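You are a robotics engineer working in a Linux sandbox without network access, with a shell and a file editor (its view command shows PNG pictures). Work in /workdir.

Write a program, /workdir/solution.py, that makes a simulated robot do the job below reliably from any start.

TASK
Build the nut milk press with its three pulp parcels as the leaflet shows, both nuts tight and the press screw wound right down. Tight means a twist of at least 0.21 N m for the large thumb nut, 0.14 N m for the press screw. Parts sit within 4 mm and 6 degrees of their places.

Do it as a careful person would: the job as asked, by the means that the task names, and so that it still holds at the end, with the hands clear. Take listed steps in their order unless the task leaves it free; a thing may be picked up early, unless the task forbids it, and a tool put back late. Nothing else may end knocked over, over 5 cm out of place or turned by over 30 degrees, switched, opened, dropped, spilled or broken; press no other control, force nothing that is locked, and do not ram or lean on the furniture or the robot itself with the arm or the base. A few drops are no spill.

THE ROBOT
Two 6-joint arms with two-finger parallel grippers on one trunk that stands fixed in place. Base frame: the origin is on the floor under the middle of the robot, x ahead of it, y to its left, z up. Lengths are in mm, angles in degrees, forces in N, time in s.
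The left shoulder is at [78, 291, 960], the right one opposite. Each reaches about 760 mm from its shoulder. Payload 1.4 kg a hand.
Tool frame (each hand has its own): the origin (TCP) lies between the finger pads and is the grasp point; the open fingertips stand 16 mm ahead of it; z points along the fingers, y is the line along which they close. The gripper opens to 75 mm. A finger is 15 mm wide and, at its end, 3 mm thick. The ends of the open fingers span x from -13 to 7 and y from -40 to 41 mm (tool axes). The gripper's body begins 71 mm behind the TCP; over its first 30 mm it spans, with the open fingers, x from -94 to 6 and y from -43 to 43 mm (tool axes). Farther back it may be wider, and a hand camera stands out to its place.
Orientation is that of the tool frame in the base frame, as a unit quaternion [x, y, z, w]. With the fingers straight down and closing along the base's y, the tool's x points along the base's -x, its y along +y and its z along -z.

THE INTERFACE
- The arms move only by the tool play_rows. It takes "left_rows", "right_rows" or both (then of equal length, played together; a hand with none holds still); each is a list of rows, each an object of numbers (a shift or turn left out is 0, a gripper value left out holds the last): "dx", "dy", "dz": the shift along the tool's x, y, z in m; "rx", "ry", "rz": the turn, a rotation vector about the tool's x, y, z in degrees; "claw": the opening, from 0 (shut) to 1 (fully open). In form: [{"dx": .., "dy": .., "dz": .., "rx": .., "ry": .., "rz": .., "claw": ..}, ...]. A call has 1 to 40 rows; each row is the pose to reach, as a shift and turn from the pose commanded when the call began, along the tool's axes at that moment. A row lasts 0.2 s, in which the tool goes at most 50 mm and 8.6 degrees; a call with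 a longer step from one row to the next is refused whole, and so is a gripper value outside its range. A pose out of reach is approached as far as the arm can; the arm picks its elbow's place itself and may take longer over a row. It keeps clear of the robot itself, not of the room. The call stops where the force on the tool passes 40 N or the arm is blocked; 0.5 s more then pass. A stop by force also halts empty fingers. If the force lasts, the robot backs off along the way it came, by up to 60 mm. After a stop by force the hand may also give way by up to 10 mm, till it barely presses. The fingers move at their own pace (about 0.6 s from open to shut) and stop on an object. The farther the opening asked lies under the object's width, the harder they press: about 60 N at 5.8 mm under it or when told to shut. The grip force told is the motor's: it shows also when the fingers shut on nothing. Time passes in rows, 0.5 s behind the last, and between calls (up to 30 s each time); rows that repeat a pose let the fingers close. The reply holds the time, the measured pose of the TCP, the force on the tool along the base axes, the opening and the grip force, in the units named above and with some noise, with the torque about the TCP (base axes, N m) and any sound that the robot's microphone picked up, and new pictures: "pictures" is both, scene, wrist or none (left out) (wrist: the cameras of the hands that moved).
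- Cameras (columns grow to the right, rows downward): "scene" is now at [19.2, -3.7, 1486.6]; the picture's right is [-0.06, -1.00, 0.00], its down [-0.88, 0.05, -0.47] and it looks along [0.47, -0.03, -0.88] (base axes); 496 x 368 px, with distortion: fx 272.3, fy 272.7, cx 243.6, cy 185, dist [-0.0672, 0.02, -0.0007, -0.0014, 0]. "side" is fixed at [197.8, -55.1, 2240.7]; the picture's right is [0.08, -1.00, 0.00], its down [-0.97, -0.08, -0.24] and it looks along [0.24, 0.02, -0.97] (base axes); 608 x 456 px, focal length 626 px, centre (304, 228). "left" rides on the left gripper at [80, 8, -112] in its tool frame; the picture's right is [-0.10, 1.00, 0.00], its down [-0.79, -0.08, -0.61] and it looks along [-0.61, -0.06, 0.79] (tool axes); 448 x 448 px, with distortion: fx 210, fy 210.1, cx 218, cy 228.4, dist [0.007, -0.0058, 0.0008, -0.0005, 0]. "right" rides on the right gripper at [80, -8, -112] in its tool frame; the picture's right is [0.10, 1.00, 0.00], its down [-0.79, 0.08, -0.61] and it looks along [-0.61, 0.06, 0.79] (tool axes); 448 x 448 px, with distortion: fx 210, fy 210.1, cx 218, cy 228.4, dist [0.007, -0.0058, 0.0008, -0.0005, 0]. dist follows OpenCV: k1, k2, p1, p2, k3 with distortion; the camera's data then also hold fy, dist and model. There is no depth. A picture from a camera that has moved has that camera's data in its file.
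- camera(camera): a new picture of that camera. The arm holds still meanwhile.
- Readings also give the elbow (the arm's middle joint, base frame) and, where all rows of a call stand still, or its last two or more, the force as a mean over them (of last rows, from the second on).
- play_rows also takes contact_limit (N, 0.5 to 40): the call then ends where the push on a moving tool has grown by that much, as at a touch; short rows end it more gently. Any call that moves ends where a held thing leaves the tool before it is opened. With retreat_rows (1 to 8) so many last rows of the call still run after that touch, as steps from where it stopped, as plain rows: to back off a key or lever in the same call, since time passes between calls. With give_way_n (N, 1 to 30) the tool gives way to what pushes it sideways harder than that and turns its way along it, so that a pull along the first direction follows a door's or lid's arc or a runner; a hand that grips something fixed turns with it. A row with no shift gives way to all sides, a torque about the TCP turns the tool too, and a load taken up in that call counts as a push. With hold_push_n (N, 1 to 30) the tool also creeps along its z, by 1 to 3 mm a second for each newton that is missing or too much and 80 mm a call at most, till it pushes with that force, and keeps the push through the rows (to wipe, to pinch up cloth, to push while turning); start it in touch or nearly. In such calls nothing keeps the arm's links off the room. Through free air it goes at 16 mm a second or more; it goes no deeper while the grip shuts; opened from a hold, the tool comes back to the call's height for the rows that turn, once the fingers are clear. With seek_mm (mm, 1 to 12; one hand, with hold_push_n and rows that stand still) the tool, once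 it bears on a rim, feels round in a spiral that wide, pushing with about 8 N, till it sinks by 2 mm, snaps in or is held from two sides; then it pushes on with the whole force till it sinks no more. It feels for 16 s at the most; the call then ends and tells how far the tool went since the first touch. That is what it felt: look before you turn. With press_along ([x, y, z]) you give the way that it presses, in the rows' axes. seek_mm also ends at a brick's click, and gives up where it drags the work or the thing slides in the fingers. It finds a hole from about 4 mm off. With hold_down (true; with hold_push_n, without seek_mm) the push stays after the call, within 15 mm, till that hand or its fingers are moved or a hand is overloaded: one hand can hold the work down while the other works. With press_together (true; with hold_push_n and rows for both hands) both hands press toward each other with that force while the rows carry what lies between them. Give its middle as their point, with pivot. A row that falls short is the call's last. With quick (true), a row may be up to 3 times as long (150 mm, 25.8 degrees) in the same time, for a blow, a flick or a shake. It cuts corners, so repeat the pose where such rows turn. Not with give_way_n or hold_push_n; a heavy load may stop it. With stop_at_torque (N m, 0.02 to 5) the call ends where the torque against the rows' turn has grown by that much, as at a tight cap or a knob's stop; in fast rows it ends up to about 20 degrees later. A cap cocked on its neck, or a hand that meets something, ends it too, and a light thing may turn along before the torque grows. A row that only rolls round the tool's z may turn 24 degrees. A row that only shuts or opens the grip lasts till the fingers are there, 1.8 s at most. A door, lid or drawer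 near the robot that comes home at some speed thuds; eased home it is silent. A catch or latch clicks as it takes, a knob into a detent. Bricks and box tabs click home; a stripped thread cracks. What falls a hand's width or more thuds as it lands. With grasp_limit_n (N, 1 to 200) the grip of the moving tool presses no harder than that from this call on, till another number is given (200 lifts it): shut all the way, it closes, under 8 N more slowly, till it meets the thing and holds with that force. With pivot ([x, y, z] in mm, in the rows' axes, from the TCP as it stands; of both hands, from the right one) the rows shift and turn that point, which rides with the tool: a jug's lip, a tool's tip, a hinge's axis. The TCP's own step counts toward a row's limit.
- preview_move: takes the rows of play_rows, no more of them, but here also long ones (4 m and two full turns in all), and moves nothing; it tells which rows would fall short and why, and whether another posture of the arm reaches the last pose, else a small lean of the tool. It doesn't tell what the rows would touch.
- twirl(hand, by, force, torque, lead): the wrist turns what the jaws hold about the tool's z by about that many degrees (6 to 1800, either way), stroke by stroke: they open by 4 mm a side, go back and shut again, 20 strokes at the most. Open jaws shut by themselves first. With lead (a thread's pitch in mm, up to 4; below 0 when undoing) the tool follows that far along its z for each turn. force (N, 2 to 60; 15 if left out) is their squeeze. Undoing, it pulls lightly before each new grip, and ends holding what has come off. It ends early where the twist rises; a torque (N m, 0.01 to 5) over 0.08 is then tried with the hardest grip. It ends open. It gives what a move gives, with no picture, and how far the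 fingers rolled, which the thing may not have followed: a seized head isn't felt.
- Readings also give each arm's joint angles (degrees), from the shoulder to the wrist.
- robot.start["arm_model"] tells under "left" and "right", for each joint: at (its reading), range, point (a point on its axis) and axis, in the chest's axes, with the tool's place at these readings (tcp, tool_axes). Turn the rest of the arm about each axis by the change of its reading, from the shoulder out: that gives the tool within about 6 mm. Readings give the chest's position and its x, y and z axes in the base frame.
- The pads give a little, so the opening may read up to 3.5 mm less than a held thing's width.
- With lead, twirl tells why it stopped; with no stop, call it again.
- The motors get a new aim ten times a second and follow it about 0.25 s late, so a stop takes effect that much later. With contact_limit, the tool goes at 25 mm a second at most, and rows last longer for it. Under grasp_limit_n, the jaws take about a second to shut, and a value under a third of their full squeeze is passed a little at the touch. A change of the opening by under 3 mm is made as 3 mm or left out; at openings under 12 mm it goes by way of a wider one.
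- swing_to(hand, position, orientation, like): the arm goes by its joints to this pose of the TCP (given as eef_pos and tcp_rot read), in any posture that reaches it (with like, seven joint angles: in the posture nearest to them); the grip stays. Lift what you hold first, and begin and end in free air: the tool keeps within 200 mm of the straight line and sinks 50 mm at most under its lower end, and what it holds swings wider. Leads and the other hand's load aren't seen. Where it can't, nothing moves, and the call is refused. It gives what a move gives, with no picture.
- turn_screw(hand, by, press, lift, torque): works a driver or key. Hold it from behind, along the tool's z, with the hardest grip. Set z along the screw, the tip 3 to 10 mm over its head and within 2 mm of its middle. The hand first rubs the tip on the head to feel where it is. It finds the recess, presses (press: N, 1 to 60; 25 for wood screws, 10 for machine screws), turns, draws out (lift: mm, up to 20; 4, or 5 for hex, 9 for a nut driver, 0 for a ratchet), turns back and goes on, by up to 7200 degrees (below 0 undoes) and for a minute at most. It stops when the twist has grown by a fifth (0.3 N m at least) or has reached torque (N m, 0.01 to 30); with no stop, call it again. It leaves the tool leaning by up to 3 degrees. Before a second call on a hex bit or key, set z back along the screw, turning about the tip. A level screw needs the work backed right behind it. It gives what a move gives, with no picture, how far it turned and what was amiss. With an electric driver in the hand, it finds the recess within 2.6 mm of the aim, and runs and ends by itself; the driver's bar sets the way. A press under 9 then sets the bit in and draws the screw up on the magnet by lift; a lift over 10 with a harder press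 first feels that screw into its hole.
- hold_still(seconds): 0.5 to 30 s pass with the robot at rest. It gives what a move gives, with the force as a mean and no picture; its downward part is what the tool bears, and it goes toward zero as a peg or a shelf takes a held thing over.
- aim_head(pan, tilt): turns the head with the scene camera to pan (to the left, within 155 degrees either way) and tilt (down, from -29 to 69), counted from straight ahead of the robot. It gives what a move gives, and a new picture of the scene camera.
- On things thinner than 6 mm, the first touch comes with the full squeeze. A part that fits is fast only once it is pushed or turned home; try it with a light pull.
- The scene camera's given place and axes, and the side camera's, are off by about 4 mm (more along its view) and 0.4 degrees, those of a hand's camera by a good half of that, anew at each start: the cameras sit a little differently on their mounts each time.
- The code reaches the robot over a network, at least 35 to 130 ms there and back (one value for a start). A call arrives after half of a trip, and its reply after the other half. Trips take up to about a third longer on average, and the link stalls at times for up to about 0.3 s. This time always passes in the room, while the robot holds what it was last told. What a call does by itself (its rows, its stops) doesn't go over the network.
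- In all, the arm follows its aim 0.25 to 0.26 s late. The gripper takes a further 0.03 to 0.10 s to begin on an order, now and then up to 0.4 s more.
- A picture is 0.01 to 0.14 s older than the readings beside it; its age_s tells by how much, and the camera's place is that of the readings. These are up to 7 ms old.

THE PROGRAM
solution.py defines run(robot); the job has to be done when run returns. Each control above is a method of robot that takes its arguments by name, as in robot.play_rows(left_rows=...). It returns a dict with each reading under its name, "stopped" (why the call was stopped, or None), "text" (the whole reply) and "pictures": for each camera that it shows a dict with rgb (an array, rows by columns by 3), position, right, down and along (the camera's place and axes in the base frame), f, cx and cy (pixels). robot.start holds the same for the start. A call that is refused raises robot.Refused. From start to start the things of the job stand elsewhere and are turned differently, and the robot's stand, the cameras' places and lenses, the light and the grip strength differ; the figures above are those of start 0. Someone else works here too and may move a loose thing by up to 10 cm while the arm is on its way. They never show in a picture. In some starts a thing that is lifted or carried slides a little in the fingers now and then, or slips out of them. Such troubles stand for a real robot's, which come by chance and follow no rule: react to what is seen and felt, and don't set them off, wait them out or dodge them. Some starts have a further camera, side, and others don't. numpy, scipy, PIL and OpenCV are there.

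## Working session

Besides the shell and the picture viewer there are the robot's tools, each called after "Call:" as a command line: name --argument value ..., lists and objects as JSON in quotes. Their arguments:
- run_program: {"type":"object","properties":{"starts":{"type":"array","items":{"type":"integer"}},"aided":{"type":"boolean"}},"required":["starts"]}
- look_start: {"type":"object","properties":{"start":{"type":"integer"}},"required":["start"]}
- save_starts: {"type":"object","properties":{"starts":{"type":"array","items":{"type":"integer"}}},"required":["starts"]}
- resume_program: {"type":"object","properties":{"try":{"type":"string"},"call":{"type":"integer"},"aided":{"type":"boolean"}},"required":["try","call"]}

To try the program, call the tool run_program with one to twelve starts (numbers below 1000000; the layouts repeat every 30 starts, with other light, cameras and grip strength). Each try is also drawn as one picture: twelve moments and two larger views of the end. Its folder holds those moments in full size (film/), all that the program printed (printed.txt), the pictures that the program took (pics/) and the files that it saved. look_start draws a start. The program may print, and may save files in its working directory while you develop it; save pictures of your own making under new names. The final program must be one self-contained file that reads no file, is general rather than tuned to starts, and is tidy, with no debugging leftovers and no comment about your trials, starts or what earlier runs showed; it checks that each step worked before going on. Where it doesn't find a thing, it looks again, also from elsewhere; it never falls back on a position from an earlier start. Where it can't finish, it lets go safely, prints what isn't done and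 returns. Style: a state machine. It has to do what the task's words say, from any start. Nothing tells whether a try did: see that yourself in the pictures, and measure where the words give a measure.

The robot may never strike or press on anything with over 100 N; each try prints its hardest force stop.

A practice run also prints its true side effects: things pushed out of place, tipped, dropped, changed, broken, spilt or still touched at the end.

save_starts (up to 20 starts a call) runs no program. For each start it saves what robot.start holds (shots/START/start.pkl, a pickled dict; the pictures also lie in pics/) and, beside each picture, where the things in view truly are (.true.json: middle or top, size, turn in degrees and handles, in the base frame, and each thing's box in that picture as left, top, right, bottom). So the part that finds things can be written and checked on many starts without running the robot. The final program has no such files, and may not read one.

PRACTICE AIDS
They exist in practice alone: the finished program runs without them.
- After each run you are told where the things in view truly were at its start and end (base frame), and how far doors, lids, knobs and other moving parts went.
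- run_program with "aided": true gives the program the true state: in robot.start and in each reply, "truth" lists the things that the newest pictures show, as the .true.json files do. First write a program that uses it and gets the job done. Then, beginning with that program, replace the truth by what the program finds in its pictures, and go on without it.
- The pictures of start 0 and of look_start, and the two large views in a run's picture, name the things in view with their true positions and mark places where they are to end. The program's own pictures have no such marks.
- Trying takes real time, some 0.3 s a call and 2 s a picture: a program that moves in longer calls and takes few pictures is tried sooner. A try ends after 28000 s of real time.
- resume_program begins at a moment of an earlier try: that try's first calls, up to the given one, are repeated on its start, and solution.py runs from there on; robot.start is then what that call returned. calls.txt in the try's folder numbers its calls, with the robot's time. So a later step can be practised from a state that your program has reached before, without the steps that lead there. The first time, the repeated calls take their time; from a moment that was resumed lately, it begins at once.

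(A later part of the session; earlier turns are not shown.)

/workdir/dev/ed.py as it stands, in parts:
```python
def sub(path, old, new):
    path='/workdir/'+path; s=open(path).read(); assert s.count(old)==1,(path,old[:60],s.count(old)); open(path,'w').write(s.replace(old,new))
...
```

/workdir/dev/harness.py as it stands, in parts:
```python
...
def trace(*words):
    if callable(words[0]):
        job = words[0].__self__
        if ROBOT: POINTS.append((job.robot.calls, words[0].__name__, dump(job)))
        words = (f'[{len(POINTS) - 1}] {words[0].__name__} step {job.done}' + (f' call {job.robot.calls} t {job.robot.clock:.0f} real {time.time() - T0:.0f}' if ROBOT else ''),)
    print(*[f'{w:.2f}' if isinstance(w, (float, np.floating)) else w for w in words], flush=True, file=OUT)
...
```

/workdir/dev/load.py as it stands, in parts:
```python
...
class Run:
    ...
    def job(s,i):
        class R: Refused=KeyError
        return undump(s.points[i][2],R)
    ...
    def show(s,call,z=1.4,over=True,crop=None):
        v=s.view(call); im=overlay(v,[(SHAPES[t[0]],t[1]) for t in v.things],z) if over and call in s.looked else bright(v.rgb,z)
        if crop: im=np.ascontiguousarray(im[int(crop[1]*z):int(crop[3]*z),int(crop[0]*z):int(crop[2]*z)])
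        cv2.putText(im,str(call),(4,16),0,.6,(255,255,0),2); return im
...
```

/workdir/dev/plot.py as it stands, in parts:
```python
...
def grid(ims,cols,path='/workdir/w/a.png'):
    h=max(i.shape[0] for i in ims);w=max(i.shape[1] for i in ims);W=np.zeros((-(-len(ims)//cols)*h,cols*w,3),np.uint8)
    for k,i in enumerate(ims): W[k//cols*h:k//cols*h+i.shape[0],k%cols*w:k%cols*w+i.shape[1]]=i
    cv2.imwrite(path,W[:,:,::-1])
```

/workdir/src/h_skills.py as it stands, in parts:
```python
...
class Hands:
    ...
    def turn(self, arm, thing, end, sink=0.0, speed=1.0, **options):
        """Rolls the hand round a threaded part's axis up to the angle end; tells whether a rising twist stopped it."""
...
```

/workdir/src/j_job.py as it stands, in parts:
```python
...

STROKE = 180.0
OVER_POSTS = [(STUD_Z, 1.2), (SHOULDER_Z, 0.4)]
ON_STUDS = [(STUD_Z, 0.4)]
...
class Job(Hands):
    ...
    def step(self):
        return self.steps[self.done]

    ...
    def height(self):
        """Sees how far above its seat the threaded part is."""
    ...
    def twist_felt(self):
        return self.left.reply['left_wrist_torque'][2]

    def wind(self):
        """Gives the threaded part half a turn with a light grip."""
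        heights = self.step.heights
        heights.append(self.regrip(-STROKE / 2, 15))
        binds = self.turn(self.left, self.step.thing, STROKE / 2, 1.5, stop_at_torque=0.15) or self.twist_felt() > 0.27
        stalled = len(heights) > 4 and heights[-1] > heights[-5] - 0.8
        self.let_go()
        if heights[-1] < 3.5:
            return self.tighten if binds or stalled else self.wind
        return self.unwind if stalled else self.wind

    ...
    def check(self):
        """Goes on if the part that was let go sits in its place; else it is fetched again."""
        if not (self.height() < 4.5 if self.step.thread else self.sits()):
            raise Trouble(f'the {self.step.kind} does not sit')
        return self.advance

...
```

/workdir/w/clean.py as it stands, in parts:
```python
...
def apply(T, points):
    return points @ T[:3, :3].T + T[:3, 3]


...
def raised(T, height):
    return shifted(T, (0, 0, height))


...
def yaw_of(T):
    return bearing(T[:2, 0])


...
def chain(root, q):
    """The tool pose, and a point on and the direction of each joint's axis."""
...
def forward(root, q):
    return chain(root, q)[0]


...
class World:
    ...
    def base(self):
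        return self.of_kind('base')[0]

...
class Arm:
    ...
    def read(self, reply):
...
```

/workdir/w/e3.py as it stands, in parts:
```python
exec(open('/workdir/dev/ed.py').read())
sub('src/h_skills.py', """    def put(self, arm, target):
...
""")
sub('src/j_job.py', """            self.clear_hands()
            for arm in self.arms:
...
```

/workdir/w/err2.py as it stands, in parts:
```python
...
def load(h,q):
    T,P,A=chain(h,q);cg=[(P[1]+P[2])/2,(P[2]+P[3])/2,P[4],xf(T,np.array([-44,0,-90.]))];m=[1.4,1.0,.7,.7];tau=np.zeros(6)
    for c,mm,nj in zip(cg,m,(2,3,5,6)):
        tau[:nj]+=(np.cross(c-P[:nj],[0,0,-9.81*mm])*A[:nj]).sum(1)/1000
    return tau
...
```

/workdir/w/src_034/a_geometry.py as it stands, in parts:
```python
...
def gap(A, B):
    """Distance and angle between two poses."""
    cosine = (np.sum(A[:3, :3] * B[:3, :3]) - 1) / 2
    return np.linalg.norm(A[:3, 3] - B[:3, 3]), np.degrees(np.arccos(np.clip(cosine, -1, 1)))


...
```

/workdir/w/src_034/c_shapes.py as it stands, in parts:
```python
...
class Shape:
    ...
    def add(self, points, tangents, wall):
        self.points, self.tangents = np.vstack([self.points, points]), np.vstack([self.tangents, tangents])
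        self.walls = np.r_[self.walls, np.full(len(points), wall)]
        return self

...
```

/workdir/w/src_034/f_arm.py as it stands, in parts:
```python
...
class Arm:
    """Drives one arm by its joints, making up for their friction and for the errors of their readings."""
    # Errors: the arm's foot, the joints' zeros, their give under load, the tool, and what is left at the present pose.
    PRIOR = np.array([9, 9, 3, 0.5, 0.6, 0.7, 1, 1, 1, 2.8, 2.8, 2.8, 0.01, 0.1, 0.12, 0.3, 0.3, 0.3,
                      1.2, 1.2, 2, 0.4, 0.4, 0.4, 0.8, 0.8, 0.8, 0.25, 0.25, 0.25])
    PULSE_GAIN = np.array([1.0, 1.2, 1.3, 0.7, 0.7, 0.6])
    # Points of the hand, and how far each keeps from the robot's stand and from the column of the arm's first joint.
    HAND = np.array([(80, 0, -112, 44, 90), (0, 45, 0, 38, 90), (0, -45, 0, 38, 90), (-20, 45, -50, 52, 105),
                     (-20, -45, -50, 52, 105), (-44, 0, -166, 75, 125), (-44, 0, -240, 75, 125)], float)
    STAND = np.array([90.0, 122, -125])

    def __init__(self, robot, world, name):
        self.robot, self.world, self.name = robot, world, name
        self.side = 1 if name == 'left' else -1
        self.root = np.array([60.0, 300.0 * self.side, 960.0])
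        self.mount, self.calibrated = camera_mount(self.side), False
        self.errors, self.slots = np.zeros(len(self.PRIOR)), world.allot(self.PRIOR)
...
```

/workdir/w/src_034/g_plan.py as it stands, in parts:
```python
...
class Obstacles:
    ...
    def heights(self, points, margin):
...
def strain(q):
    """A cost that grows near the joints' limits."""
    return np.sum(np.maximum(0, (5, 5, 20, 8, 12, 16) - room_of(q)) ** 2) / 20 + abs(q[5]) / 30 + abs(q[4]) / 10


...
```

```bash
cd /workdir; awk '/fetch step 16/{f=1} f' runs/034_start163/trace.txt | grep "turned\|^\[" | cut -c1-170 | sed -n '3,30p;72,92p'
```

```text
[112] wind step 16 call 1537 t 2311 real 3216
     turned -89.94 -90.00 False lag [-0.6 -2.2  1.5 -1.7 -0.2 -0.7] [7.7, 3.0, 3.1] [0.0, 0.14, -0.04] 71.00 0.10
     turned -89.96 -84.53 True lag [0. 0. 0. 0. 0. 0.] [3.8, 2.3, 4.2] [-0.03, -0.34, -0.08] 47.20 15.30
[113] wind step 16 call 1549 t 2324 real 3231
     turned -85.73 -92.02 False lag [ 0.1 -1.1  0.1 -1.1  0.7  1.3] [7.2, 3.0, 2.5] [-0.1, 0.11, -0.07] 71.00 0.10
     turned -92.28 -86.43 True lag [0. 0. 0. 0. 0. 0.] [3.5, 3.5, 5.4] [0.0, -0.34, -0.09] 47.20 14.30
[114] wind step 16 call 1560 t 2336 real 3246
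     turned -87.33 -91.62 False lag [ 0.2 -0.9 -0.5 -0.5 -1.1  1.2] [6.4, 2.6, 2.2] [0.06, 0.13, -0.1] 71.30 0.10
     turned -92.04 -86.03 True lag [0. 0. 0. 0. 0. 0.] [5.3, 2.0, 4.7] [-0.02, -0.29, -0.09] 47.20 14.20
[115] wind step 16 call 1574 t 2351 real 3263
     turned -88.13 -92.43 False lag [ 0.7 -0.4 -0.9 -0.6 -1.2  2.1] [7.7, 1.4, 3.3] [0.05, 0.13, -0.06] 71.30 0.00
     turned -94.04 -89.04 True lag [0. 0. 0. 0. 0. 0.] [4.9, 3.1, 6.3] [-0.09, -0.27, -0.07] 47.20 14.40
[116] wind step 16 call 1588 t 2367 real 3282
     turned -90.34 -90.85 False lag [ 0.1  2.3 -2.1  2.1 -0.1  2. ] [-1.3, 0.5, 0.4] [0.08, -0.11, -0.05] 71.00 0.00
     turned -92.64 -88.23 True lag [0. 0. 0. 0. 0. 0.] [5.1, 2.4, 4.3] [-0.01, -0.38, -0.06] 47.20 16.80
[117] unwind step 16 call 1602 t 2382 real 3301
     turned -89.34 87.47 False lag [-0.5 -1.6  0.6 -0.9 -1.   3.5] [8.7, 1.1, 3.1] [0.08, 0.14, 0.07] 71.00 0.10
     turned 87.91 -91.67 False lag [ 0.4 -0.8 -0.5  0.   1.2  1.4] [7.9, 2.2, 3.5] [-0.11, 0.06, -0.04] 46.90 29.50
[118] wind step 16 call 1616 t 2407 real 3334
     turned -92.67 -92.00 False lag [-0.4  2.2 -2.8  1.9  0.   3.3] [-8.1, -2.4, -3.4] [0.05, -0.11, 0.06] 70.60 0.00
     turned -92.48 87.64 False lag [-0.6 -1.7  0.8 -0.5 -0.9  3.6] [8.3, 1.8, 3.1] [-0.04, 0.18, 0.08] 46.90 14.00
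[119] wind step 16 call 1627 t 2426 real 3369
     turned 86.34 -91.89 False lag [ 0.4 -0.7 -0.8 -0.8  1.1  1.6] [7.9, 1.9, 2.5] [-0.09, 0.07, -0.03] 71.00 0.20
     turned -92.09 -88.19 True lag [0. 0. 0. 0. 0. 0.] [2.7, 2.1, 3.6] [0.06, -0.36, -0.1] 47.20 16.10
[120] wind step 16 call 1639 t 2444 real 3390
     turned -89.08 -91.47 False lag [ 0.1 -0.9 -0.3 -1.1  1.   1.5] [7.4, 2.5, 3.1] [-0.13, 0.05, -0.07] 71.00 0.10
     turned -92.07 -86.19 True lag [0. 0. 0. 0. 0. 0.] [5.3, 2.2, 3.9] [-0.03, -0.27, -0.08] 47.20 14.60
[121] wind step 16 call 1653 t 2460 real 3408
[135] wind step 16 call 1836 t 2690 real 3692
     turned -83.11 -89.71 False lag [ 0.7 -1.1 -0.3 -0.7 -0.1  1.1] [8.3, 1.6, 2.3] [-0.01, 0.08, -0.06] 71.30 0.00
     turned -89.64 -80.67 True lag [0. 0. 0. 0. 0. 0.] [5.1, 2.5, 5.7] [-0.1, -0.27, -0.11] 47.20 12.50
[136] wind step 16 call 1848 t 2703 real 3709
     turned -81.77 -90.58 False lag [ 0.8 -0.9 -0.4 -0.9 -1.1  2. ] [8.2, 1.6, 2.1] [0.05, 0.14, -0.08] 71.00 0.10
     turned -90.45 -86.04 True lag [0. 0. 0. 0. 0. 0.] [1.7, 0.6, 0.2] [0.02, -0.4, -0.11] 47.20 14.90
[137] unwind step 16 call 1861 t 2717 real 3725
     turned -86.05 89.46 False lag [-0.8 -2.1  1.4 -1.6 -0.7  2.4] [7.6, 1.6, 3.0] [0.06, 0.1, 0.04] 71.00 0.00
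     turned 89.30 -89.33 False lag [ 0.7 -1.3  0.3 -0.6  1.   0.8] [7.8, 2.1, 3.0] [-0.12, 0.03, -0.06] 46.90 25.90
[138] wind step 16 call 1871 t 2737 real 3754
     turned -89.33 -89.83 False lag [ 0.1 -1.2 -0.   1.4  0.   1.3] [7.0, 1.7, 2.2] [0.02, -0.09, -0.06] 71.00 0.00
     turned -90.05 89.35 False lag [-0.6 -1.8  1.  -1.2 -0.8  2.7] [7.0, 1.4, 2.9] [0.05, -0.06, 0.08] 47.20 13.10
[139] wind step 16 call 1882 t 2758 real 3791
     turned 89.27 -89.33 False lag [ 0.6 -1.5  0.5 -1.3  1.2  0.8] [6.9, 1.1, 2.1] [-0.09, 0.05, -0.07] 71.00 0.10
     turned -89.95 89.41 False lag [-0.6 -1.7  1.  -1.3 -0.6  2.7] [7.5, 0.2, 2.8] [0.04, 0.05, 0.08] 46.90 13.90
[140] wind step 16 call 1894 t 2784 real 3830
     turned 89.38 -89.40 False lag [ 0.5 -1.4  0.5 -1.3  1.2  0.5] [7.9, 1.6, 2.7] [-0.13, 0.09, -0.07] 71.00 0.10
     turned -89.92 -83.21 True lag [0. 0. 0. 0. 0. 0.] [2.5, 1.9, 1.2] [-0.03, -0.35, -0.12] 46.90 13.00
[141] wind step 16 call 1907 t 2803 real 3849
     turned -83.51 -90.01 False lag [ 0.1 -1.5  0.6 -1.5  0.8  1.1] [6.7, 3.2, 2.8] [-0.15, 0.06, -0.07] 71.00 0.00
     turned -89.99 89.41 False lag [-0.4 -1.7  0.7 -1.  -0.9  2.9] [7.3, 1.1, 3.1] [0.16, -0.04, 0.08] 46.90 13.60
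```

```bash
cd /workdir; grep -h "out of reach, appr" runs/0[23]*/trace.txt | sed 's/.*(row [0-9]*: //' | cut -c1-40 | sed 's/[0-9.]* mm.*//' | sort | uniq -c; grep -c "robot's body" runs/0[23]*/trace.txt | grep -v ":0" | tr '\n' ' '; sed -n '/^class Obstacles/,/^class Floor/p' src/g_plan.py; sed -n 1,69p src/b_kinematics.py | grep -n "def chain" -A16
```

```text
      2 the arm can't take that pose from this p
     44 the arm would meet the robot's body; sho
runs/020_start99/trace.txt:7 runs/021_start102/trace.txt:2 runs/021_start107/trace.txt:8 runs/021_start110/trace.txt:8 runs/027_start127/trace.txt:1 runs/027_start137/trace.txt:1 runs/029_start142/trace.txt:1 runs/029_start144/trace.txt:1 runs/031_start152/trace.txt:1 runs/034_start167/trace.txt:13 runs/034_start169/trace.txt:1 class Obstacles:
    """Height maps of the scene, widened by several margins."""
    CELL, CORNER, CELLS = 2.0, np.array([-300.0, -1000.0]), (700, 1050)
    FINGER = finger_points()
    CAMERA = grid_in(np.array([[-12, 12], [-12, 12], [-22, 2]], float), 11)
    PALM = np.vstack([grid_in(PALM[0], 10), grid_in(np.array([[-10, 70], [-8, 8], [-130, -118]], float), 10)])

    def __init__(self, world, without=(), extra=()):
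        self.wall = world.wall
        self.prisms = [(box_corners([(-300, 135), (-450, 450), (0,)])[:, :2], 895.0),
                       (box_corners([(-300, 1100), (self.wall, 1100), (0,)])[:, :2], 2000.0)]
        standing = [(thing.shape, raised(thing.T, -2 * thing.fitted)) for thing in world.known if not thing.arm and thing not in without]
        pieces = world.leaflet_pieces() + [piece for shape, T in standing + list(extra) for piece in shape.pieces(T)]
        self.prisms += [(corners[:, :2], corners[:, 2].max()) for corners in pieces]
        self.prisms.sort(key=lambda prism: prism[1])
        self.maps = {}

    def heights(self, points, margin):
        if margin not in self.maps:
            heights = self.maps[margin] = np.full(self.CELLS, TABLE, np.float32)
            for outline, top in self.prisms:
                hull = cv2.convexHull(np.round((outline - self.CORNER)[:, ::-1] / self.CELL * 16).astype(np.int32))
                cv2.fillConvexPoly(heights, hull, float(top), shift=4)
                cv2.polylines(heights, [hull], True, float(top), max(1, int(2 * margin / self.CELL)), shift=4)
        i = np.clip(np.round((points[:, :2] - self.CORNER) / self.CELL), 0, np.subtract(self.CELLS, 1)).astype(int)
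        return self.maps[margin][i[:, 0], i[:, 1]]

    def above(self, points, margin, clearance):
        return (points[:, 2] >= self.heights(points, margin) + clearance).all()

    def allow(self, arm, q, opening, margins=TIGHT, load=None, T=None):
        """Whether fingers, hand, forearm and load are clear at q."""
        T = arm.true_pose(q) if T is None else T
        half = self.FINGER + (0, opening / 2, 0)
        if not self.above(apply(T, np.vstack([half, half * (1, -1, 1)])), *margins[0]) or not arm.spares_body(T):
            return False
        if not self.above(apply(T, np.vstack([self.PALM, apply(arm.mount, self.CAMERA)])), *margins[1]):
            return False
        if load and not self.above(apply(T @ load.T, load.shape.surface), *margins[0]):
            return False
        _, points, axes = chain(arm.root, q)
        balls = [points[2] + (points[3] - points[2]) * share for share in np.linspace(0, 1, 8)]
        balls += [points[4], points[4] - 58 * axes[4], apply(T, np.array([-44, 0, -128.0]))]
        return points[3:, 1].max() < self.wall - 95 and self.above(np.array(balls), *margins[2])


def strain(q):
    """A cost that grows near the joints' limits."""
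    return np.sum(np.maximum(0, (5, 5, 20, 8, 12, 16) - room_of(q)) ** 2) / 20 + abs(q[5]) / 30 + abs(q[4]) / 10


def best_pose(arm, obstacles, grasp, places, rise, snug=False):
    """The cost and the best of these poses of a part at which the arm can hold it so and lift it straight up."""
    found = []
    for T in places:
        q = inverse(arm.root, T @ grasp.T)
        if within_limits(q, -3):
            failures = sum(np.all(np.less(gap(raised(T @ grasp.T, rise), U), (40, 10))) for U in arm.shunned)
            found.append((strain(q) + 12 * failures, failures, T))
    opening, best = grasp.hold.width + 10 if snug else grasp.opening, None
    for _, failures, T in sorted(found, key=lambda each: each[0]):
        q, high = (arm.solve(raised(T @ grasp.T, height), 1.5, rounds=1) for height in (0, rise))
        if q is not None and high is not None:
            cost = max(strain(q), strain(high) / 2) + 12 * failures
            if obstacles.allow(arm, q, opening, EASY, T=T @ grasp.T):
                return cost, T
            if not best and obstacles.allow(arm, q, opening, T=T @ grasp.T):
                best = cost + 25, T
    return best


def route(arm, obstacles, goal, opening):
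    """Corners in joint space that lead to the goal: up from both ends, swung and drawn in as far as needed, and across."""
    tucked = inverse(arm.root, tool(arm.root + (290, 0, 85), 0, 12))

    def passable(a, b):
        n = int(np.max(np.abs(b - a) / (2, 2, 3, 5, 6, 8))) + 1
        return all(obstacles.allow(arm, a + (b - a) * i / n, opening, margins, arm.held) for i in range(n + 1))

    def exits(q):
        climb, found = [q], []
        while len(climb) < 13 and (top := arm.solve(raised(arm.true_pose(q), 20 * len(climb)), rounds=1)) is not None:
            climb.append(top)
        for n in sorted({*range(0, len(climb), 2), len(climb) - 1}):
            for swing in swings:
                path = climb[:n + 1] + [climb[n] + (swing, 0, 0, 0, 0, 0)]
                inner = last = climb[n]
                for share in (0, 0.3, 0.6, 1):
                    last, inner = inner, path[-1] + share * (tucked - path[-1]) * (0, 1, 1, 1, 1, 0)
                    if not passable(last, inner):
                        break
                    found.append((20 * n + 300 * share + 10 * abs(swing), path + [inner]))
        return found

    for margins, swings in ((ROOMY, [0]), (ROOMY, [-12, 0, 12]), (NARROW, [-12, 0, 12])):
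        if passable(arm.q, goal):
            return [arm.q, goal]
        outs, backs = exits(arm.q), exits(goal)
        for _, out, back in sorted(((a + b, out, back) for a, out in outs for b, back in backs), key=lambda pair: pair[0]):
            if passable(out[-1], back[-1]):
                return out + back[::-1]


def options(arm, obstacles, grasps, places, rise, snug=False, most=None):
    """The cheapest of these grasps with which the arm holds a part at one of the places, as {grasp: (cost, place)}."""
    found = {}
    if min(np.linalg.norm(T[:2, 3] - arm.root[:2]) for T in places) < 790:
        for grasp in grasps:
            best = best_pose(arm, obstacles, grasp, places, rise, snug)
            if best:
                found[grasp] = (grasp.cost + best[0], best[1])
                if len(found) == most:
                    break
    return dict(sorted(found.items(), key=lambda item: item[1][0]))


def covered(outlines):
    """The cells of the chart that lie within these convex outlines."""
    mask = np.zeros(Chart.CELLS, np.uint8)
    for outline in outlines:
        cv2.fillConvexPoly(mask, np.int32((outline - Chart.CORNER)[:, ::-1] / Chart.CELL * 16), 1, shift=4)
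    return mask > 0


def distances(free):
    return cv2.distanceTransform(np.uint8(free), cv2.DIST_L2, 5) * Chart.CELL


class Floor:
17:def chain(root, q):
18-    """The tool pose, and a point on and the direction of each joint's axis."""
19-    R = rot('z', q[0])
20-    points, axes = [root, root + R @ SHOULDER], [R[:, 2]] + 3 * [R[:, 1]]
21-    R = R @ rot('y', q[1])
22-    points.append(points[-1] + UPPER_ARM * R[:, 2])
23-    R = R @ rot('y', q[2] - 90)
24-    points.append(points[-1] + R @ FOREARM)
25-    R = R @ rot('y', q[3] - 90)
26-    points += 2 * [points[-1] - WRIST_LINK * R[:, 2]]
27-    axes.append(R[:, 0])
28-    R = R @ rot('x', q[4]) @ DOWN @ rot('z', q[5])
29-    axes.append(R[:, 2])
30-    return pose(R, points[-1] + R @ WRIST_TO_TCP), np.array(points), np.array(axes)
31-
32-
33-def forward(root, q):
```

```bash
cd /workdir; export OMP_NUM_THREADS=1 OPENBLAS_NUM_THREADS=1; cat > w/body.py <<'EOF'
exec(open('/workdir/dev/load.py').read())
import re, pickle
np.set_printoptions(precision=0, suppress=True, linewidth=220)
for name in '027_start127 027_start137 029_start142 029_start144 031_start152 034_start167 034_start169'.split():
    d='/workdir/runs/'+name; txt=open(d+'/trace.txt').read(); sent=pickle.load(open(d+'/log.pkl','rb'))['sent']; seen=set()
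    for m in re.finditer(r"~ (\d+) \{'(\w+) hand out of reach[^:]*: \"(.*?)robot's body; short by ([\d.]+)", txt):
        c=int(m.group(1)); e=sent.get(c+1) or sent.get(c); arm,aims,q=e[:3]; side=1 if arm=='left' else -1
        root=np.array([60,300.*side,960]); row=int(re.findall(r'row (\d+):',m.group(3))[0]); a=aims[min(row-1,len(aims)-1)]
        if tuple(a.round(-1)) in seen: continue
        seen.add(tuple(a.round(-1)))
        T,p,ax=chain(root,a)
        print(name[4:],c,arm,e[5],m.group(3)[:14],len(aims),'short',m.group(4),'q',a,'\n     elbow',p[2],'w',p[3],p[4],'tcp',T[:3,3],'cam',apply(T,np.array([80,0,-112.])),'motor',apply(T,np.array([-44,0,-166.])))
EOF
python w/body.py
```

```text
start127 213 left tug<pull row 9 (row 9:  8 short 7.0 q [ 20.  -3. 157. -11.   7.   1.] 
     elbow [  68.  303. 1224.] w [ 216.  358. 1028.] [257. 373. 968.] tcp [307. 415. 808.] cam [189. 358. 852.] motor [257. 373. 967.]
start137 336 left follow<go row 31 (row 31 33 short 4.0 q [-51.  16. 130.  29.  -9.  68.] 
     elbow [ 120.  226. 1213.] w [ 236.   82. 1042.] [239.  78. 968.] tcp [248.  91. 797.] cam [296. 176. 893.] motor [239.  78. 968.]
start142 253 left tug<pull row 9 (row 9:  8 short 4.0 q [ 25.  -2. 157. -12.   7.   3.] 
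     elbow [  70.  305. 1224.] w [ 215.  371. 1028.] [255. 390. 969.] tcp [305. 437. 812.] cam [190. 373. 852.] motor [256. 390. 969.]
start144 201 left tug<pull row 8 (row 8:  8 short 6.0 q [ 23.  -3. 159. -12.  10.   6.] 
     elbow [  65.  302. 1224.] w [ 209.  362. 1025.] [249. 379. 965.] tcp [292. 433. 808.] cam [176. 373. 851.] motor [249. 379. 965.]
start152 96 right follow<go row 33 (row 33 35 short 9.0 q [ 71.  55.  62.  61.   1. -64.] 
     elbow [ 136.  -77. 1112.] w [ 214.  156. 1055.] [215. 159. 981.] tcp [244. 134. 813.] cam [303.  73. 922.] motor [215. 159. 981.]
start167 376 left follow<go row 34 (row 34 35 short 13.0 q [-69.  51.  74.  48.  -8.  50.] 
     elbow [ 142.   90. 1126.] w [ 227. -129. 1034.] [ 230. -137.  960.] tcp [ 237. -125.  789.] cam [286. -39. 884.] motor [ 230. -137.  960.]
start167 384 left follow<go row 33 (row 33 36 short 4.0 q [-71.  56.  59.  65.   6.  48.] 
     elbow [ 137.   74. 1108.] w [ 216. -160. 1057.] [ 216. -159.  983.] tcp [ 254. -114.  821.] cam [281. -49. 939.] motor [ 216. -159.  982.]
start167 400 left follow<go row 34 (row 34 36 short 22.0 q [-71.  59.  58.  64.   6.  48.] 
     elbow [ 139.   66. 1095.] w [ 218. -166. 1037.] [ 218. -164.  963.] tcp [ 255. -116.  802.] cam [283. -53. 921.] motor [ 218. -164.  962.]
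start167 643 left follow<go row 33 (row 33 35 short 18.0 q [-69.  54.  69.  56.  -2.  49.] 
     elbow [ 143.   83. 1117.] w [ 229. -141. 1036.] [ 229. -143.  962.] tcp [ 246. -111.  794.] cam [286. -36. 902.] motor [ 229. -143.  962.]
start167 651 left follow<go row 33 (row 33 35 short 12.0 q [-68.  49.  77.  43. -14.  49.] 
     elbow [ 142.   98. 1135.] w [ 229. -120. 1043.] [ 235. -133.  970.] tcp [ 230. -141.  798.] cam [283. -44. 880.] motor [ 235. -133.  970.]
start167 928 right follow<put row 2 (row 2:  5 short 8.0 q [ 41.  25. 135.  19.  -1.  87.] 
     elbow [ 159. -213. 1199.] w [ 264. -121.  988.] [ 264. -120.  914.] tcp [239. -90. 747.] cam [180. -31. 857.] motor [ 264. -120.  914.]
start169 255 left tug<pull row 8 (row 8:  8 short 10.0 q [ 26.  -3. 157. -10.   8.  -3.] 
     elbow [  66.  303. 1224.] w [ 210.  373. 1029.] [249. 392. 969.] tcp [294. 436. 809.] cam [186. 363. 852.] motor [249. 392. 968.]
```

```bash
cd /workdir; export OMP_NUM_THREADS=1 OPENBLAS_NUM_THREADS=1; cat > w/body2.py <<'EOF'
exec(open('/workdir/dev/load.py').read())
import re, pickle, glob
np.set_printoptions(precision=0, suppress=True, linewidth=220)
rows=[]
for d in sorted(glob.glob('/workdir/runs/03[14]_*')+glob.glob('/workdir/runs/029_*')):
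    txt=open(d+'/trace.txt').read(); sent=pickle.load(open(d+'/log.pkl','rb'))['sent']
    bad={int(m.group(1)) for m in re.finditer(r"~ (\d+) \{'(\w+) hand out of reach", txt)}
    for c,e in sent.items():
        side=1 if e[0]=='left' else -1; a=e[1][-1]
        if a[0]*side<-50 and not {c,c-1}&bad:
            p=chain(np.array([60,300.*side,960]),a)[1][2]
            rows.append((np.hypot(*p[:2]),d[-12:],e[0],a[:3]*(side,1,1),p*(1,side,1)))
rows.sort(key=lambda r:r[0]); last=None; n=0
for r in rows:
    if (r[1],round(r[0]/6))!=last and n<22: print('%.0f'%r[0],*r[1:]); n+=1
    last=(r[1],round(r[0]/6))
print(len(rows), [len({r[1] for r in rows if r[0]<t}) for t in (170,180,190,200)])
EOF
python w/body2.py; grep -n "spares_body" src/*.py | cut -c1-150
```

```text
156 034_start167 left [-71.  54.  61.] [ 135.   78. 1114.]
157 031_start152 right [-71.  52.  62.] [ 133.   83. 1121.]
166 034_start167 left [-69.  51.  66.] [ 140.   89. 1125.]
168 029_start138 left [-68.  65.  49.] [ 157.   59. 1070.]
168 034_start168 left [-68.  64.  50.] [ 157.   61. 1075.]
169 029_start138 left [-68.  64.  50.] [ 157.   62. 1076.]
169 034_start167 left [-69.  49.  71.] [ 139.   96. 1134.]
170 034_start168 left [-67.  65.  53.] [ 159.   61. 1074.]
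170 034_start170 left [-67.  62.  55.] [ 157.   67. 1085.]
170 034_start168 left [-67.  63.  51.] [ 158.   64. 1079.]
171 029_start148 left [-67.  65.  45.] [ 160.   61. 1073.]
171 029_start140 left [-67.  62.  54.] [ 158.   67. 1084.]
172 034_start170 left [-67.  63.  58.] [ 159.   65. 1080.]
172 034_start168 left [-67.  66.  54.] [ 161.   59. 1067.]
172 034_start170 left [-67.  58.  54.] [ 155.   75. 1099.]
172 029_start148 left [-67.  63.  47.] [ 159.   65. 1080.]
173 029_start140 left [-67.  63.  50.] [ 160.   65. 1079.]
173 034_start167 left [-68.  46.  75.] [ 138.  104. 1142.]
173 031_start154 left [-67.  59.  56.] [ 157.   73. 1095.]
173 034_start170 left [-67.  63.  58.] [ 161.   65. 1079.]
174 029_start140 left [-67.  62.  50.] [ 160.   67. 1083.]
174 034_start167 left [-68.  46.  75.] [ 139.  104. 1142.]
1811 [4, 9, 12, 15]
src/f_arm.py:99:        return q if within_limits(q, margin) and self.spares_body(T) else None
src/f_arm.py:101:    def spares_body(self, T):
src/g_plan.py:129:        if not self.above(apply(T, np.vstack([half, half * (1, -1, 1)])), *margins[0]) or not arm.spares_body(T):
```

```bash
cd /workdir; echo ==168; awk '/fetch step 9/{f=1} /advance step 9/{f=0} f' runs/034_start168/trace.txt | grep -v "trim\|held\|align\|hover" | cut -c1-190 | head -70
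```

```text
==168
[62] fetch step 9 call 798 t 1140 real 1396
   fetch board best 2.54 plan None
   confirm board 0.80 True 0.00
   refit 0.80 0.04
   hooked [760.1 490.9] 83.89 [1.3 5.3 4. ] [ 19.9  79.4  42.4   6.8  -2.6 -90.2] tip [-5.4 13.7 16.4] 48.02
   drawn [-48.2 -13.3   0. ] [-46.3 -12.9  -1.5]
   now at False [713.4 471.6] 84.52
[63] fetch step 9 call 810 t 1172 real 1423
   fetch board best 2.54 plan None
   confirm board 0.76 True 0.00
   refit 0.76 0.02
   hooked [713.7 474.3] 84.49 [ 2.6 -0.3  5.9] [ 23.4  84.4  41.5  -8.3  -3.6 -90.5] tip [ 69.1 -35.   12.4] 59.00
   drawn [-47.3 -16.1   0. ] [-46.3 -15.7  -2.2]
   now at False [674.9 455. ] 91.99
[64] fetch step 9 call 822 t 1204 real 1447
   fetch board best 2.55 plan None
   shift bar left 44.54 tilt 0 0 0 [561.6 475.1] 134.52 [270. 686.] 90.00
   confirm bar 0.79 False 0.00
   at grasp [-0.3  0.6  1.1 -0.3  0.3  0.1]
   closed 33.90 60.10
   lifted 0.83 [ 0.9  0.1 -1.   0.3 -1.5 -0.3] z 22.13
Trouble: no way for the left arm
[65] recover step 9 call 837 t 1229 real 1469
   shift bar left 66.02 tilt 0 0 0 [555.8 471.3] 132.42 [494. 308.] 30.00
   put [ 3.   1.5 -0.3  0.  -0.4  0.2]
[66] search step 9 call 853 t 1253 real 1496
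   missing []
[67] fetch step 9 call 853 t 1253 real 1496
   fetch board best 2.56 plan None
   confirm board 0.83 True 0.00
   refit 0.83 0.02
   hooked [676.8 454.7] 93.13 [-0.4  1.1  2.7] [ 12.6  73.7  46.2  23.1  -1.8 -90.5] tip [-65.3 -35.3   9.2] 34.00
   drawn [-72.   45.3   0. ] [-69.2  43.8  -0.6]
   now at False [611.8 494.7] 90.49
[68] fetch step 9 call 865 t 1284 real 1522
   fetch board best 2.53 plan None
   confirm board 0.71 True 0.00
   refit 0.73 1.04
   hooked [611.5 495.9] 90.64 [2.6 2.2 7.7] [ 23.6  63.4  64.2  18.   -1.3 -89. ] tip [  2.2 -34.8   8.7] 30.00
   drawn [-50.    1.2   0. ] [-44.3   1.9   1. ]
   now at False [574.7 485.7] 110.95
[69] fetch step 9 call 877 t 1315 real 1553
   fetch board best 2.48 plan None
   shift bar left 37.91 tilt 0 0 0 [495.3 310.9] 30.18 [466. 252.] 0.00
   confirm bar 0.86 False 0.00
   at grasp [ 0.5  0.7 -0.9  0.2 -0.1 -0.1]
   closed 33.90 60.30
   lifted 0.83 [-0.4  0.1  1.4  0.6 -0.8 -0.2] z 27.18
   put [ 3.1 -0.1 -0.   0.  -0.7  0.3]
[70] fetch step 9 call 901 t 1350 real 1596
   fetch board best 2.56 plan None
   confirm board 0.75 True 0.00
   refit 0.75 0.07
   hooked [575.6 485.7] 111.02 [-0.2  3.1  2.1] [ 5.2 53.7 84.1  9.6  3.4 83.2] tip [-99.5 -14.4  12.9] 30.00
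   drawn [-43.3 -25.    0. ] [-45.3 -23.1  -1.4]
   now at False [557.2 470.6] 102.62
[71] fetch step 9 call 913 t 1381 real 1625
   fetch board best 2.53 plan 45.09
   take tilt -15 -35 0 [557.2 470.6] -77.38
   confirm board 0.82 True 0.00
   refit 0.82 0.05
     ~ 919 {'stops so far': '1, the hardest at 40 N', 'stopped in row 2 (left hand)': 'the force on the tool passed its limit at 40 N (the readings are from after the stop); the commanded po
Trouble: the left arm was stopped: stopped in row 2 (left hand): the force on the tool passed its limit at 40 N (the readings are from after the stop); the commanded pose is now the measured
[72] recover step 9 call 919 t 1394 real 1636
     ~ 920 {'stops so far': '1, the hardest at 40 N'}
     ~ 921 {'stops so far': '1, the hardest at 40 N'}
     ~ 922 {'stops so far': '1, the hardest at 40 N'}
     ~ 923 {'stops so far': '1, the hardest at 40 N'}
     ~ 924 {'stops so far': '1, the hardest at 40 N'}
[73] salvage step 9 call 924 t 1402 real 1641
```

```bash
cd /workdir; export OMP_NUM_THREADS=1 OPENBLAS_NUM_THREADS=1; cat > w/q.py <<'EOF'
exec(open('/workdir/dev/load.py').read())
import pickle
np.set_printoptions(precision=1, suppress=True, linewidth=220)
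r=Run('034_start168'); sent=pickle.load(open(r.dir+'/log.pkl','rb'))['sent']
for c in range(913,924):
    e=r.calls.get(c); s=sent.get(c)
    print(c,e and e[0], e and e[2].get('left_force'), e and e[2].get('left_eef_pos'), s and (s[5], len(s[1]), s[1][0], s[1][-1], s[2]))
j=r.job(71)
print('base',j.world.base.T[:2,3],yaw_of(j.world.base.T))
EOF
python w/q.py; awk '/\[73\] salvage/{f=1} /advance step 9/{f=0} f' runs/034_start168/trace.txt | grep -v "trim\|held\|align\|hover\|~" | cut -c1-150 | head -14
```

```text
913 aim_head [2.1, 4.4, 2.8] [119.0, 521.6, 1031.7] None
914 swing_to [-0.4, -0.3, 0.3] [119.3, 521.5, 1031.4] None
915 play_rows [0.6, 0.4, 2.0] [554.5, 508.1, 804.1] ('follow<go', 25, array([75. , -5.5, 94. , 83.2,  0. ,  0.2]), array([12.9, 70.2, 42. , 65. , 17.6, 88.3]), array([13.4, 68.8, 42. , 65.5, 16.4, 87.5]))
916 camera None None None
917 play_rows [0.7, -0.4, 2.0] [551.5, 511.1, 780.5] ('follow<take', 5, array([12.9, 70.8, 43.1, 64.1, 17.6, 88.5]), array([14. , 72.8, 43.7, 62.1, 17.6, 89.3]), array([13.5, 70.5, 44. , 62.5, 16.5, 88.7]))
918 play_rows [-2.6, -0.7, 2.8] [557.0, 512.6, 768.2] ('follow<take', 7, array([14. , 72.4, 43.7, 61.5, 17.6, 89.3]), array([14.1, 74.4, 43.1, 60. , 15.2, 89.3]), array([13.6, 72.7, 42.4, 61. , 16.4, 88.7]))
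919 play_rows [-0.3, -1.0, 2.0] [553.7, 510.6, 761.8] ('pulse<trim', 2, array([13.6, 72.8, 45.1, 59.1, 18.5, 87.1]), array([13.6, 72.8, 43.9, 60.8, 16.5, 88.5]), array([13.5, 72.7, 44.1, 60. , 16.8, 88.6]))
920 play_rows [-4.0, -1.9, 1.5] [553.3, 510.8, 761.7] ('relax<clear_hands', 2, array([13.6, 72.8, 44.2, 60.1, 16.8, 88.5]), array([13.6, 72.8, 44.2, 60.1, 16.8, 88.5]), array([13.5, 72.6, 44.3, 59.9, 16.8, 88.6]))
921 play_rows [1.7, 0.0, -3.9] [547.2, 509.0, 774.4] ('follow<back_off', 5, array([13.6, 70.7, 43.5, 61.6, 16.8, 88.5]), array([13.6, 69. , 42.4, 64.3, 16.8, 88.5]), array([13.5, 71.3, 43.8, 63.3, 16.8, 88.6]))
922 play_rows [2.4, 1.7, -2.8] [542.5, 507.9, 787.3] ('follow<back_off', 5, array([13.6, 69.5, 42.9, 65. , 16.8, 88.5]), array([13.6, 68.1, 41.3, 68. , 16.8, 88.5]), array([13.5, 70.5, 42.5, 66.8, 16.8, 88.6]))
923 play_rows [8.9, 1.6, -1.9] [535.4, 506.9, 799.3] ('follow<back_off', 6, array([13.6, 68.6, 43.5, 67.9, 16.8, 88.5]), array([13.6, 65.8, 44.3, 69.1, 18. , 88.5]), array([13.5, 68.5, 43.7, 68.7, 16.8, 88.6]))
base [359.9 448.9] -53.52666294627156
[73] salvage step 9 call 924 t 1402 real 1641
   sought board call 930 [558.  475.4 740. ] 0.51 [557.6 473.8 740.1] 0.01
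[74] recover step 9 call 930 t 1413 real 1656
[75] search step 9 call 935 t 1425 real 1667
   missing []
[76] fetch step 9 call 935 t 1425 real 1667
   fetch board best 2.57 plan 55.98
   take tilt -15 -35 0 [557.6 473.8] -77.68
   confirm board 0.79 True 0.00
   refit 0.79 0.02
   at grasp [ 0.   0.7 -0.1 -0.4  0.1 -0. ]
   closed 55.40 60.00
   lifted 0.76 [-0.1  0.2  2.3 -0.2 -1.6  0.2] z 23.99
[77] fit step 9 call 949 t 1446 real 1687
```

```bash
cd /workdir; export OMP_NUM_THREADS=1 OPENBLAS_NUM_THREADS=1; cat > w/body3.py <<'EOF'
exec(open('/workdir/dev/load.py').read())
import re, pickle, glob
np.set_printoptions(precision=0, suppress=True, linewidth=220)
P=np.array([(-94,47,-70),(-94,-47,-70),(80,0,-112.)])
def pts(side,a):
    p=apply(forward(np.array([60,300.*side,960]),a),P); return p, np.linalg.norm(np.maximum((p*(1,side,1))-(150,422,835),0),axis=1)
ok=[]
for d in sorted(glob.glob('/workdir/runs/03[14]_*')+glob.glob('/workdir/runs/02[79]_*')):
    txt=open(d+'/trace.txt').read(); sent=pickle.load(open(d+'/log.pkl','rb'))['sent']; bad=set(); seen=set()
    for m in re.finditer(r"~ (\d+) \{'(\w+) hand out of reach[^:]*: \"(.*?)robot's body; short by ([\d.]+)", txt):
        c=int(m.group(1)); bad|={c,c+1,c+2}; e=sent.get(c+1) or sent.get(c); side=1 if e[0]=='left' else -1
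        a=e[1][min(int(re.findall(r'row (\d+):',m.group(3))[0])-1,len(e[1])-1)]
        if tuple(a.round(-1)) not in seen:
            p,dd=pts(side,a); print('BAD',d[-3:],m.group(4),dd,p[np.argmin(dd[:2])])
        seen.add(tuple(a.round(-1)))
    for c,e in sent.items():
        if c not in bad:
            p,dd=pts(1 if e[0]=='left' else -1,e[1][-1]); ok.append((dd[:2].min(),dd[2],d[-3:],p[np.argmin(dd[:2])],p[2]))
for k in (0,1):
    ok.sort(key=lambda r:r[k]); seen=set()
    for r in ok:
        if r[2] not in seen and len(seen)<10: print('ok',k,'%.0f'%r[k],r[2],r[3+k],end='; ')
        seen.add(r[2])
    print()
EOF
python w/body3.py
```

```text
BAD 127 7.0 [200. 227.  43.] [325. 460. 925.]
BAD 137 4.0 [109.  49. 157.] [166.  44. 881.]
BAD 142 4.0 [203. 227.  44.] [319. 481. 930.]
BAD 144 6.0 [195. 215.  31.] [315. 469. 927.]
BAD 152 9.0 [ 51.  81. 176.] [145. 164. 886.]
BAD 167 13.0 [ 97.  40. 144.] [ 156. -171.  875.]
BAD 167 4.0 [105.  46. 168.] [ 160. -176.  880.]
BAD 167 22.0 [ 99.  27. 158.] [ 162. -179.  859.]
BAD 167 18.0 [101.  36. 152.] [ 162. -169.  868.]
BAD 167 12.0 [107.  59. 140.] [ 157. -179.  894.]
BAD 167 8.0 [186. 118.  37.] [ 268. -189.  819.]
BAD 169 10.0 [189. 219.  40.] [303. 487. 924.]
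ok 0 26 170 [176. -15. 811.]; ok 0 31 140 [181.  22. 799.]; ok 0 36 167 [ 180. -147.  855.]; ok 0 36 137 [ 186. -144.  836.]; ok 0 47 168 [ 197. -136.  814.]; ok 0 55 134 [ 204. -141.  842.]; ok 0 55 166 [205.  -6. 824.]; ok 0 63 164 [ 213. -147.  823.]; ok 0 67 154 [ 217. -214.  836.]; ok 0 72 159 [ 222. -106.  820.]; 
ok 1 33 167 [162. 279. 866.]; ok 1 35 137 [170. 299. 864.]; ok 1 38 154 [188.  37. 817.]; ok 1 41 170 [ 180. -143.  863.]; ok 1 41 138 [182. 199. 861.]; ok 1 44 161 [190. 238. 852.]; ok 1 44 168 [183. 201. 864.]; ok 1 46 148 [ 188. -312.  862.]; ok 1 47 166 [180. 284. 871.]; ok 1 47 157 [194. 361. 851.]; 
```

```bash
cd /workdir; cat > w/e4.py <<'EOF'
exec(open('/workdir/dev/ed.py').read())
sub('src/f_arm.py', """(-44, 0, -166, 75, 125), (-44, 0, -240, 75, 125)], float)""", """(-94, 47, -10, 30, 60), (-94, -47, -10, 30, 60),
                     (-44, 0, -166, 75, 125), (-44, 0, -240, 75, 125)], float)""")
sub('src/g_plan.py', "failures = sum(np.all(np.less(gap(raised(T @ grasp.T, rise), U), (40, 10))) for U in arm.shunned)", "penalty = 12 * sum(np.all(np.less(gap(raised(T @ grasp.T, rise), U), (40, 10))) for U in arm.shunned) ** 2")
sub('src/g_plan.py', "found.append((strain(q) + 12 * failures, failures, T))", "found.append((strain(q) + penalty, penalty, T))")
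sub('src/g_plan.py', "for _, failures, T in sorted", "for _, penalty, T in sorted")
sub('src/g_plan.py', "strain(high) / 2) + 12 * failures", "strain(high) / 2) + penalty")
sub('src/j_job.py', """        binds = self.turn(self.left, self.step.thing, STROKE / 2, 1.5, stop_at_torque=0.15) or self.twist_felt() > 0.27
""", """        stop = 0.15 if heights[-1] < NEARLY_DOWN else 0.6
        binds = self.turn(self.left, self.step.thing, STROKE / 2, 1.5, stop_at_torque=stop) or self.twist_felt() > 0.27
""")
sub('src/j_job.py', "self.height() < 4.5 if", "self.height() < NEARLY_DOWN if")
sub('src/j_job.py', "STROKE = 180.0\n", "STROKE, NEARLY_DOWN = 180.0, 4.5\n")
EOF
python w/e4.py
echo ==164; awk '/fit step 15/{f=1} /advance step 15/{f=0} f' runs/034_start164/trace.txt | grep -v "~\|trim\|held" | grep "^\[\|lies\|seen\|bites\|Trouble" | cut -c1-110 | awk '{printf "%s ", $0} /lies|seen|bites/{print ""}' | cut -c1-150 | tail -14;  awk '/fit step 15/{f=1} /advance step 15/{f=0} f' runs/034_start164/trace.txt | grep -B4 -A0 "check step" | cut -c1-170
echo ==169; grep -v "~\|trim\|held" runs/034_start169/trace.txt | awk '/out of reach/{f=1} /fetch step 0/{f=0} f' | cut -c1-170 | head -30
```

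```text
==164
[102] wind step 15 call 1413 t 2077 real 2844    lies 0.77 0.65 [-0.1  0.7  6.6] 
[103] wind step 15 call 1423 t 2102 real 2890    lies 0.80 0.67 [0.  0.8 6. ] 
[104] wind step 15 call 1433 t 2127 real 2931    lies 0.82 0.70 [0.3 0.9 5.2] 
[105] wind step 15 call 1443 t 2151 real 2970    lies 0.81 0.67 [0.9 1.1 4. ] 
[106] wind step 15 call 1453 t 2176 real 3011    lies 0.83 0.69 [1.1 1.  3.3] 
[107] wind step 15 call 1463 t 2199 real 3052    lies 0.79 0.65 [0.3 0.6 3.7] 
[108] wind step 15 call 1473 t 2226 real 3096    lies 0.81 0.66 [1.2 0.8 2.4] 
[109] wind step 15 call 1483 t 2251 real 3138    lies 0.79 0.66 [1.2 0.7 1.8] 
[110] wind step 15 call 1493 t 2277 real 3182    lies 0.80 0.64 [1.5 0.8 0.9] 
[111] tighten step 15 call 1503 t 2299 real 3213    lies 0.78 0.60 [1.6 0.6 0.5] 
[112] check step 15 call 1518 t 2321 real 3244    lies 0.82 0.72 [-0.6  1.5  4.7] 
Trouble: the nut does not sit [113] recover step 15 call 1520 t 2322 real 3245 [114] search step 15 call 1525 t 2329 real 3251 [115] fetch step 15 cal
[117] tighten step 15 call 1543 t 2350 real 3275    lies 0.79 0.63 [ 2.   0.8 -0. ] 
[118] check step 15 call 1555 t 2364 real 3292    lies 0.79 0.72 [-0.1  1.3  3.8] 
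     turned -61.62 -57.38 False lag [-0.3  1.6 -1.7  0.8 -1.3  4.2] [-6.9, -5.1, 0.3] [0.24, 0.2, 0.35] 29.00 52.70
     turned -57.38 -52.16 False lag [-0.5  1.5 -1.6  0.6 -1.   4.8] [-7.9, -5.4, -0.4] [0.24, -0.03, 0.45] 29.00 53.10
     turned -52.16 -47.33 False lag [-0.8  1.3 -1.4  0.3 -0.6  5.7] [-5.1, -1.8, 0.3] [0.03, 0.26, 0.53] 29.00 53.40
     turned -47.33 -41.07 False lag [-0.8  1.4 -1.5  0.5  1.   5.4] [-8.8, -3.1, -0.3] [-0.04, -0.22, 0.63] 28.70 52.70
[112] check step 15 call 1518 t 2321 real 3244
--
     turned -88.20 -62.51 False lag [-0.7  1.9 -2.   1.7  0.   3.2] [-7.5, -2.7, -2.6] [0.04, -0.07, 0.06] 55.80 0.00
   lies 0.79 0.63 [ 2.   0.8 -0. ]
     trim 0.64
     turned -62.54 -59.77 False lag [-0.8  2.1 -2.4  1.1  1.1  6.4] [-7.7, -5.1, 0.1] [0.08, -0.22, 0.69] 28.40 52.90
[118] check step 15 call 1555 t 2364 real 3292
==169
Trouble: the left arm was stopped: out of reach
[10] recover step 0 call 256 t 373 real 453
[11] search step 0 call 268 t 390 real 470
   missing []
[12] place_base step 0 call 268 t 390 real 470
   base [361.1 352.1] -88.47 358 [359.3 334.6]
   plan 0 [349.6 350.6] -84.70 []
Trouble: the base is not where it was
[13] recover step 0 call 271 t 397 real 476
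[14] search step 0 call 276 t 405 real 488
   missing []
[15] place_base step 0 call 276 t 405 real 488
   base [361. 352.] -88.47 358 [359.2 334.5]
   plan 0 [349.5 350.6] -84.70 []
Trouble: the base is not where it was
[16] recover step 0 call 279 t 413 real 496
[17] search step 0 call 284 t 421 real 506
   missing []
[18] place_base step 0 call 284 t 421 real 506
   base [361.  351.9] -88.47 358 [359.1 334.5]
```

```bash
cd /workdir; export OMP_NUM_THREADS=1 OPENBLAS_NUM_THREADS=1; sed -i 's/self.height() < NEARLY_DOWN if/self.height() < NEARLY_DOWN + 1.5 if/' src/j_job.py; grep -v "~\|trim\|held" runs/034_start169/trace.txt | awk '/\[9\] place_base/{f=1} /fetch step 0/{f=0} f' | cut -c1-170 | grep -A3 "tug\|\[18\]" | tail -16; sed -n '/def show/,/def rows/p' dev/load.py | head -14; cat > w/q.py <<'EOF'
exec(open('/workdir/dev/load.py').read())
r=Run('034_start169')
L=[l for l in r.looked if 245<l[0]<292]
for l in L: print(l[0],l[1],l[2].round(),[(k,q and round(q,2)) for k,T,q,a,f in l[6] if k=='base'])
cs=[l[0] for l in L if l[0] in range(269,292)][:3]
grid([r.show(c,1) for c in cs],3,'/workdir/w/a.png')
EOF
python w/q.py
```

```text
[18] place_base step 0 call 284 t 421 real 506
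   base [361.  351.9] -88.47 358 [359.1 334.5]
    def show(s,call,z=1.4,over=True,crop=None):
        v=s.view(call); im=overlay(v,[(SHAPES[t[0]],t[1]) for t in v.things],z) if over and call in s.looked else bright(v.rgb,z)
        if crop: im=np.ascontiguousarray(im[int(crop[1]*z):int(crop[3]*z),int(crop[0]*z):int(crop[2]*z)])
        cv2.putText(im,str(call),(4,16),0,.6,(255,255,0),2); return im
    def rows(s,a,b,arm='left'):Traceback (most recent call last):
  File "/workdir/w/q.py", line 3, in <module>
    L=[l for l in r.looked if 245<l[0]<292]
                                  ~^^^
TypeError: 'int' object is not subscriptable
```

```bash
cd /workdir; export OMP_NUM_THREADS=1 OPENBLAS_NUM_THREADS=1; grep -v "~\|trim\|held" runs/034_start169/trace.txt | awk '/\[18\] place_base/{f=1} /fetch step 0/{f=0} f' | cut -c1-170 | head; cat > w/q.py <<'EOF'
exec(open('/workdir/dev/load.py').read())
r=Run('034_start169')
L=[r.looked[c] for c in sorted(r.looked) if 240<c<292]
for l in L: print(l[0],l[1],l[2].round(),[(k,q and round(q,2)) for k,T,q,a,f in l[6] if k=='base'])
cs=[l[0] for l in L if l[0] in range(262,292)][:3]
grid([r.show(c,1) for c in cs],3,'/workdir/w/a.png')
EOF
python w/q.py
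```

```text
[18] place_base step 0 call 284 t 421 real 506
   base [361.  351.9] -88.47 358 [359.1 334.5]
241 left [-28.  17. 151. -33.  54. -40.] [('base', np.float64(0.76))]
250 left [ 23. -16. 153.  -8.   4.  -4.] [('base', np.float64(0.82))]
271 left [ 24. -16. 152.  -9.   3.  -4.] [('base', np.float64(0.32))]
279 left [ 23. -16. 152.  -9.   4.  -4.] [('base', np.float64(0.33))]
287 left [-35.  46.  78.  58.   2.  -9.] [('base', np.float64(0.81))]
```

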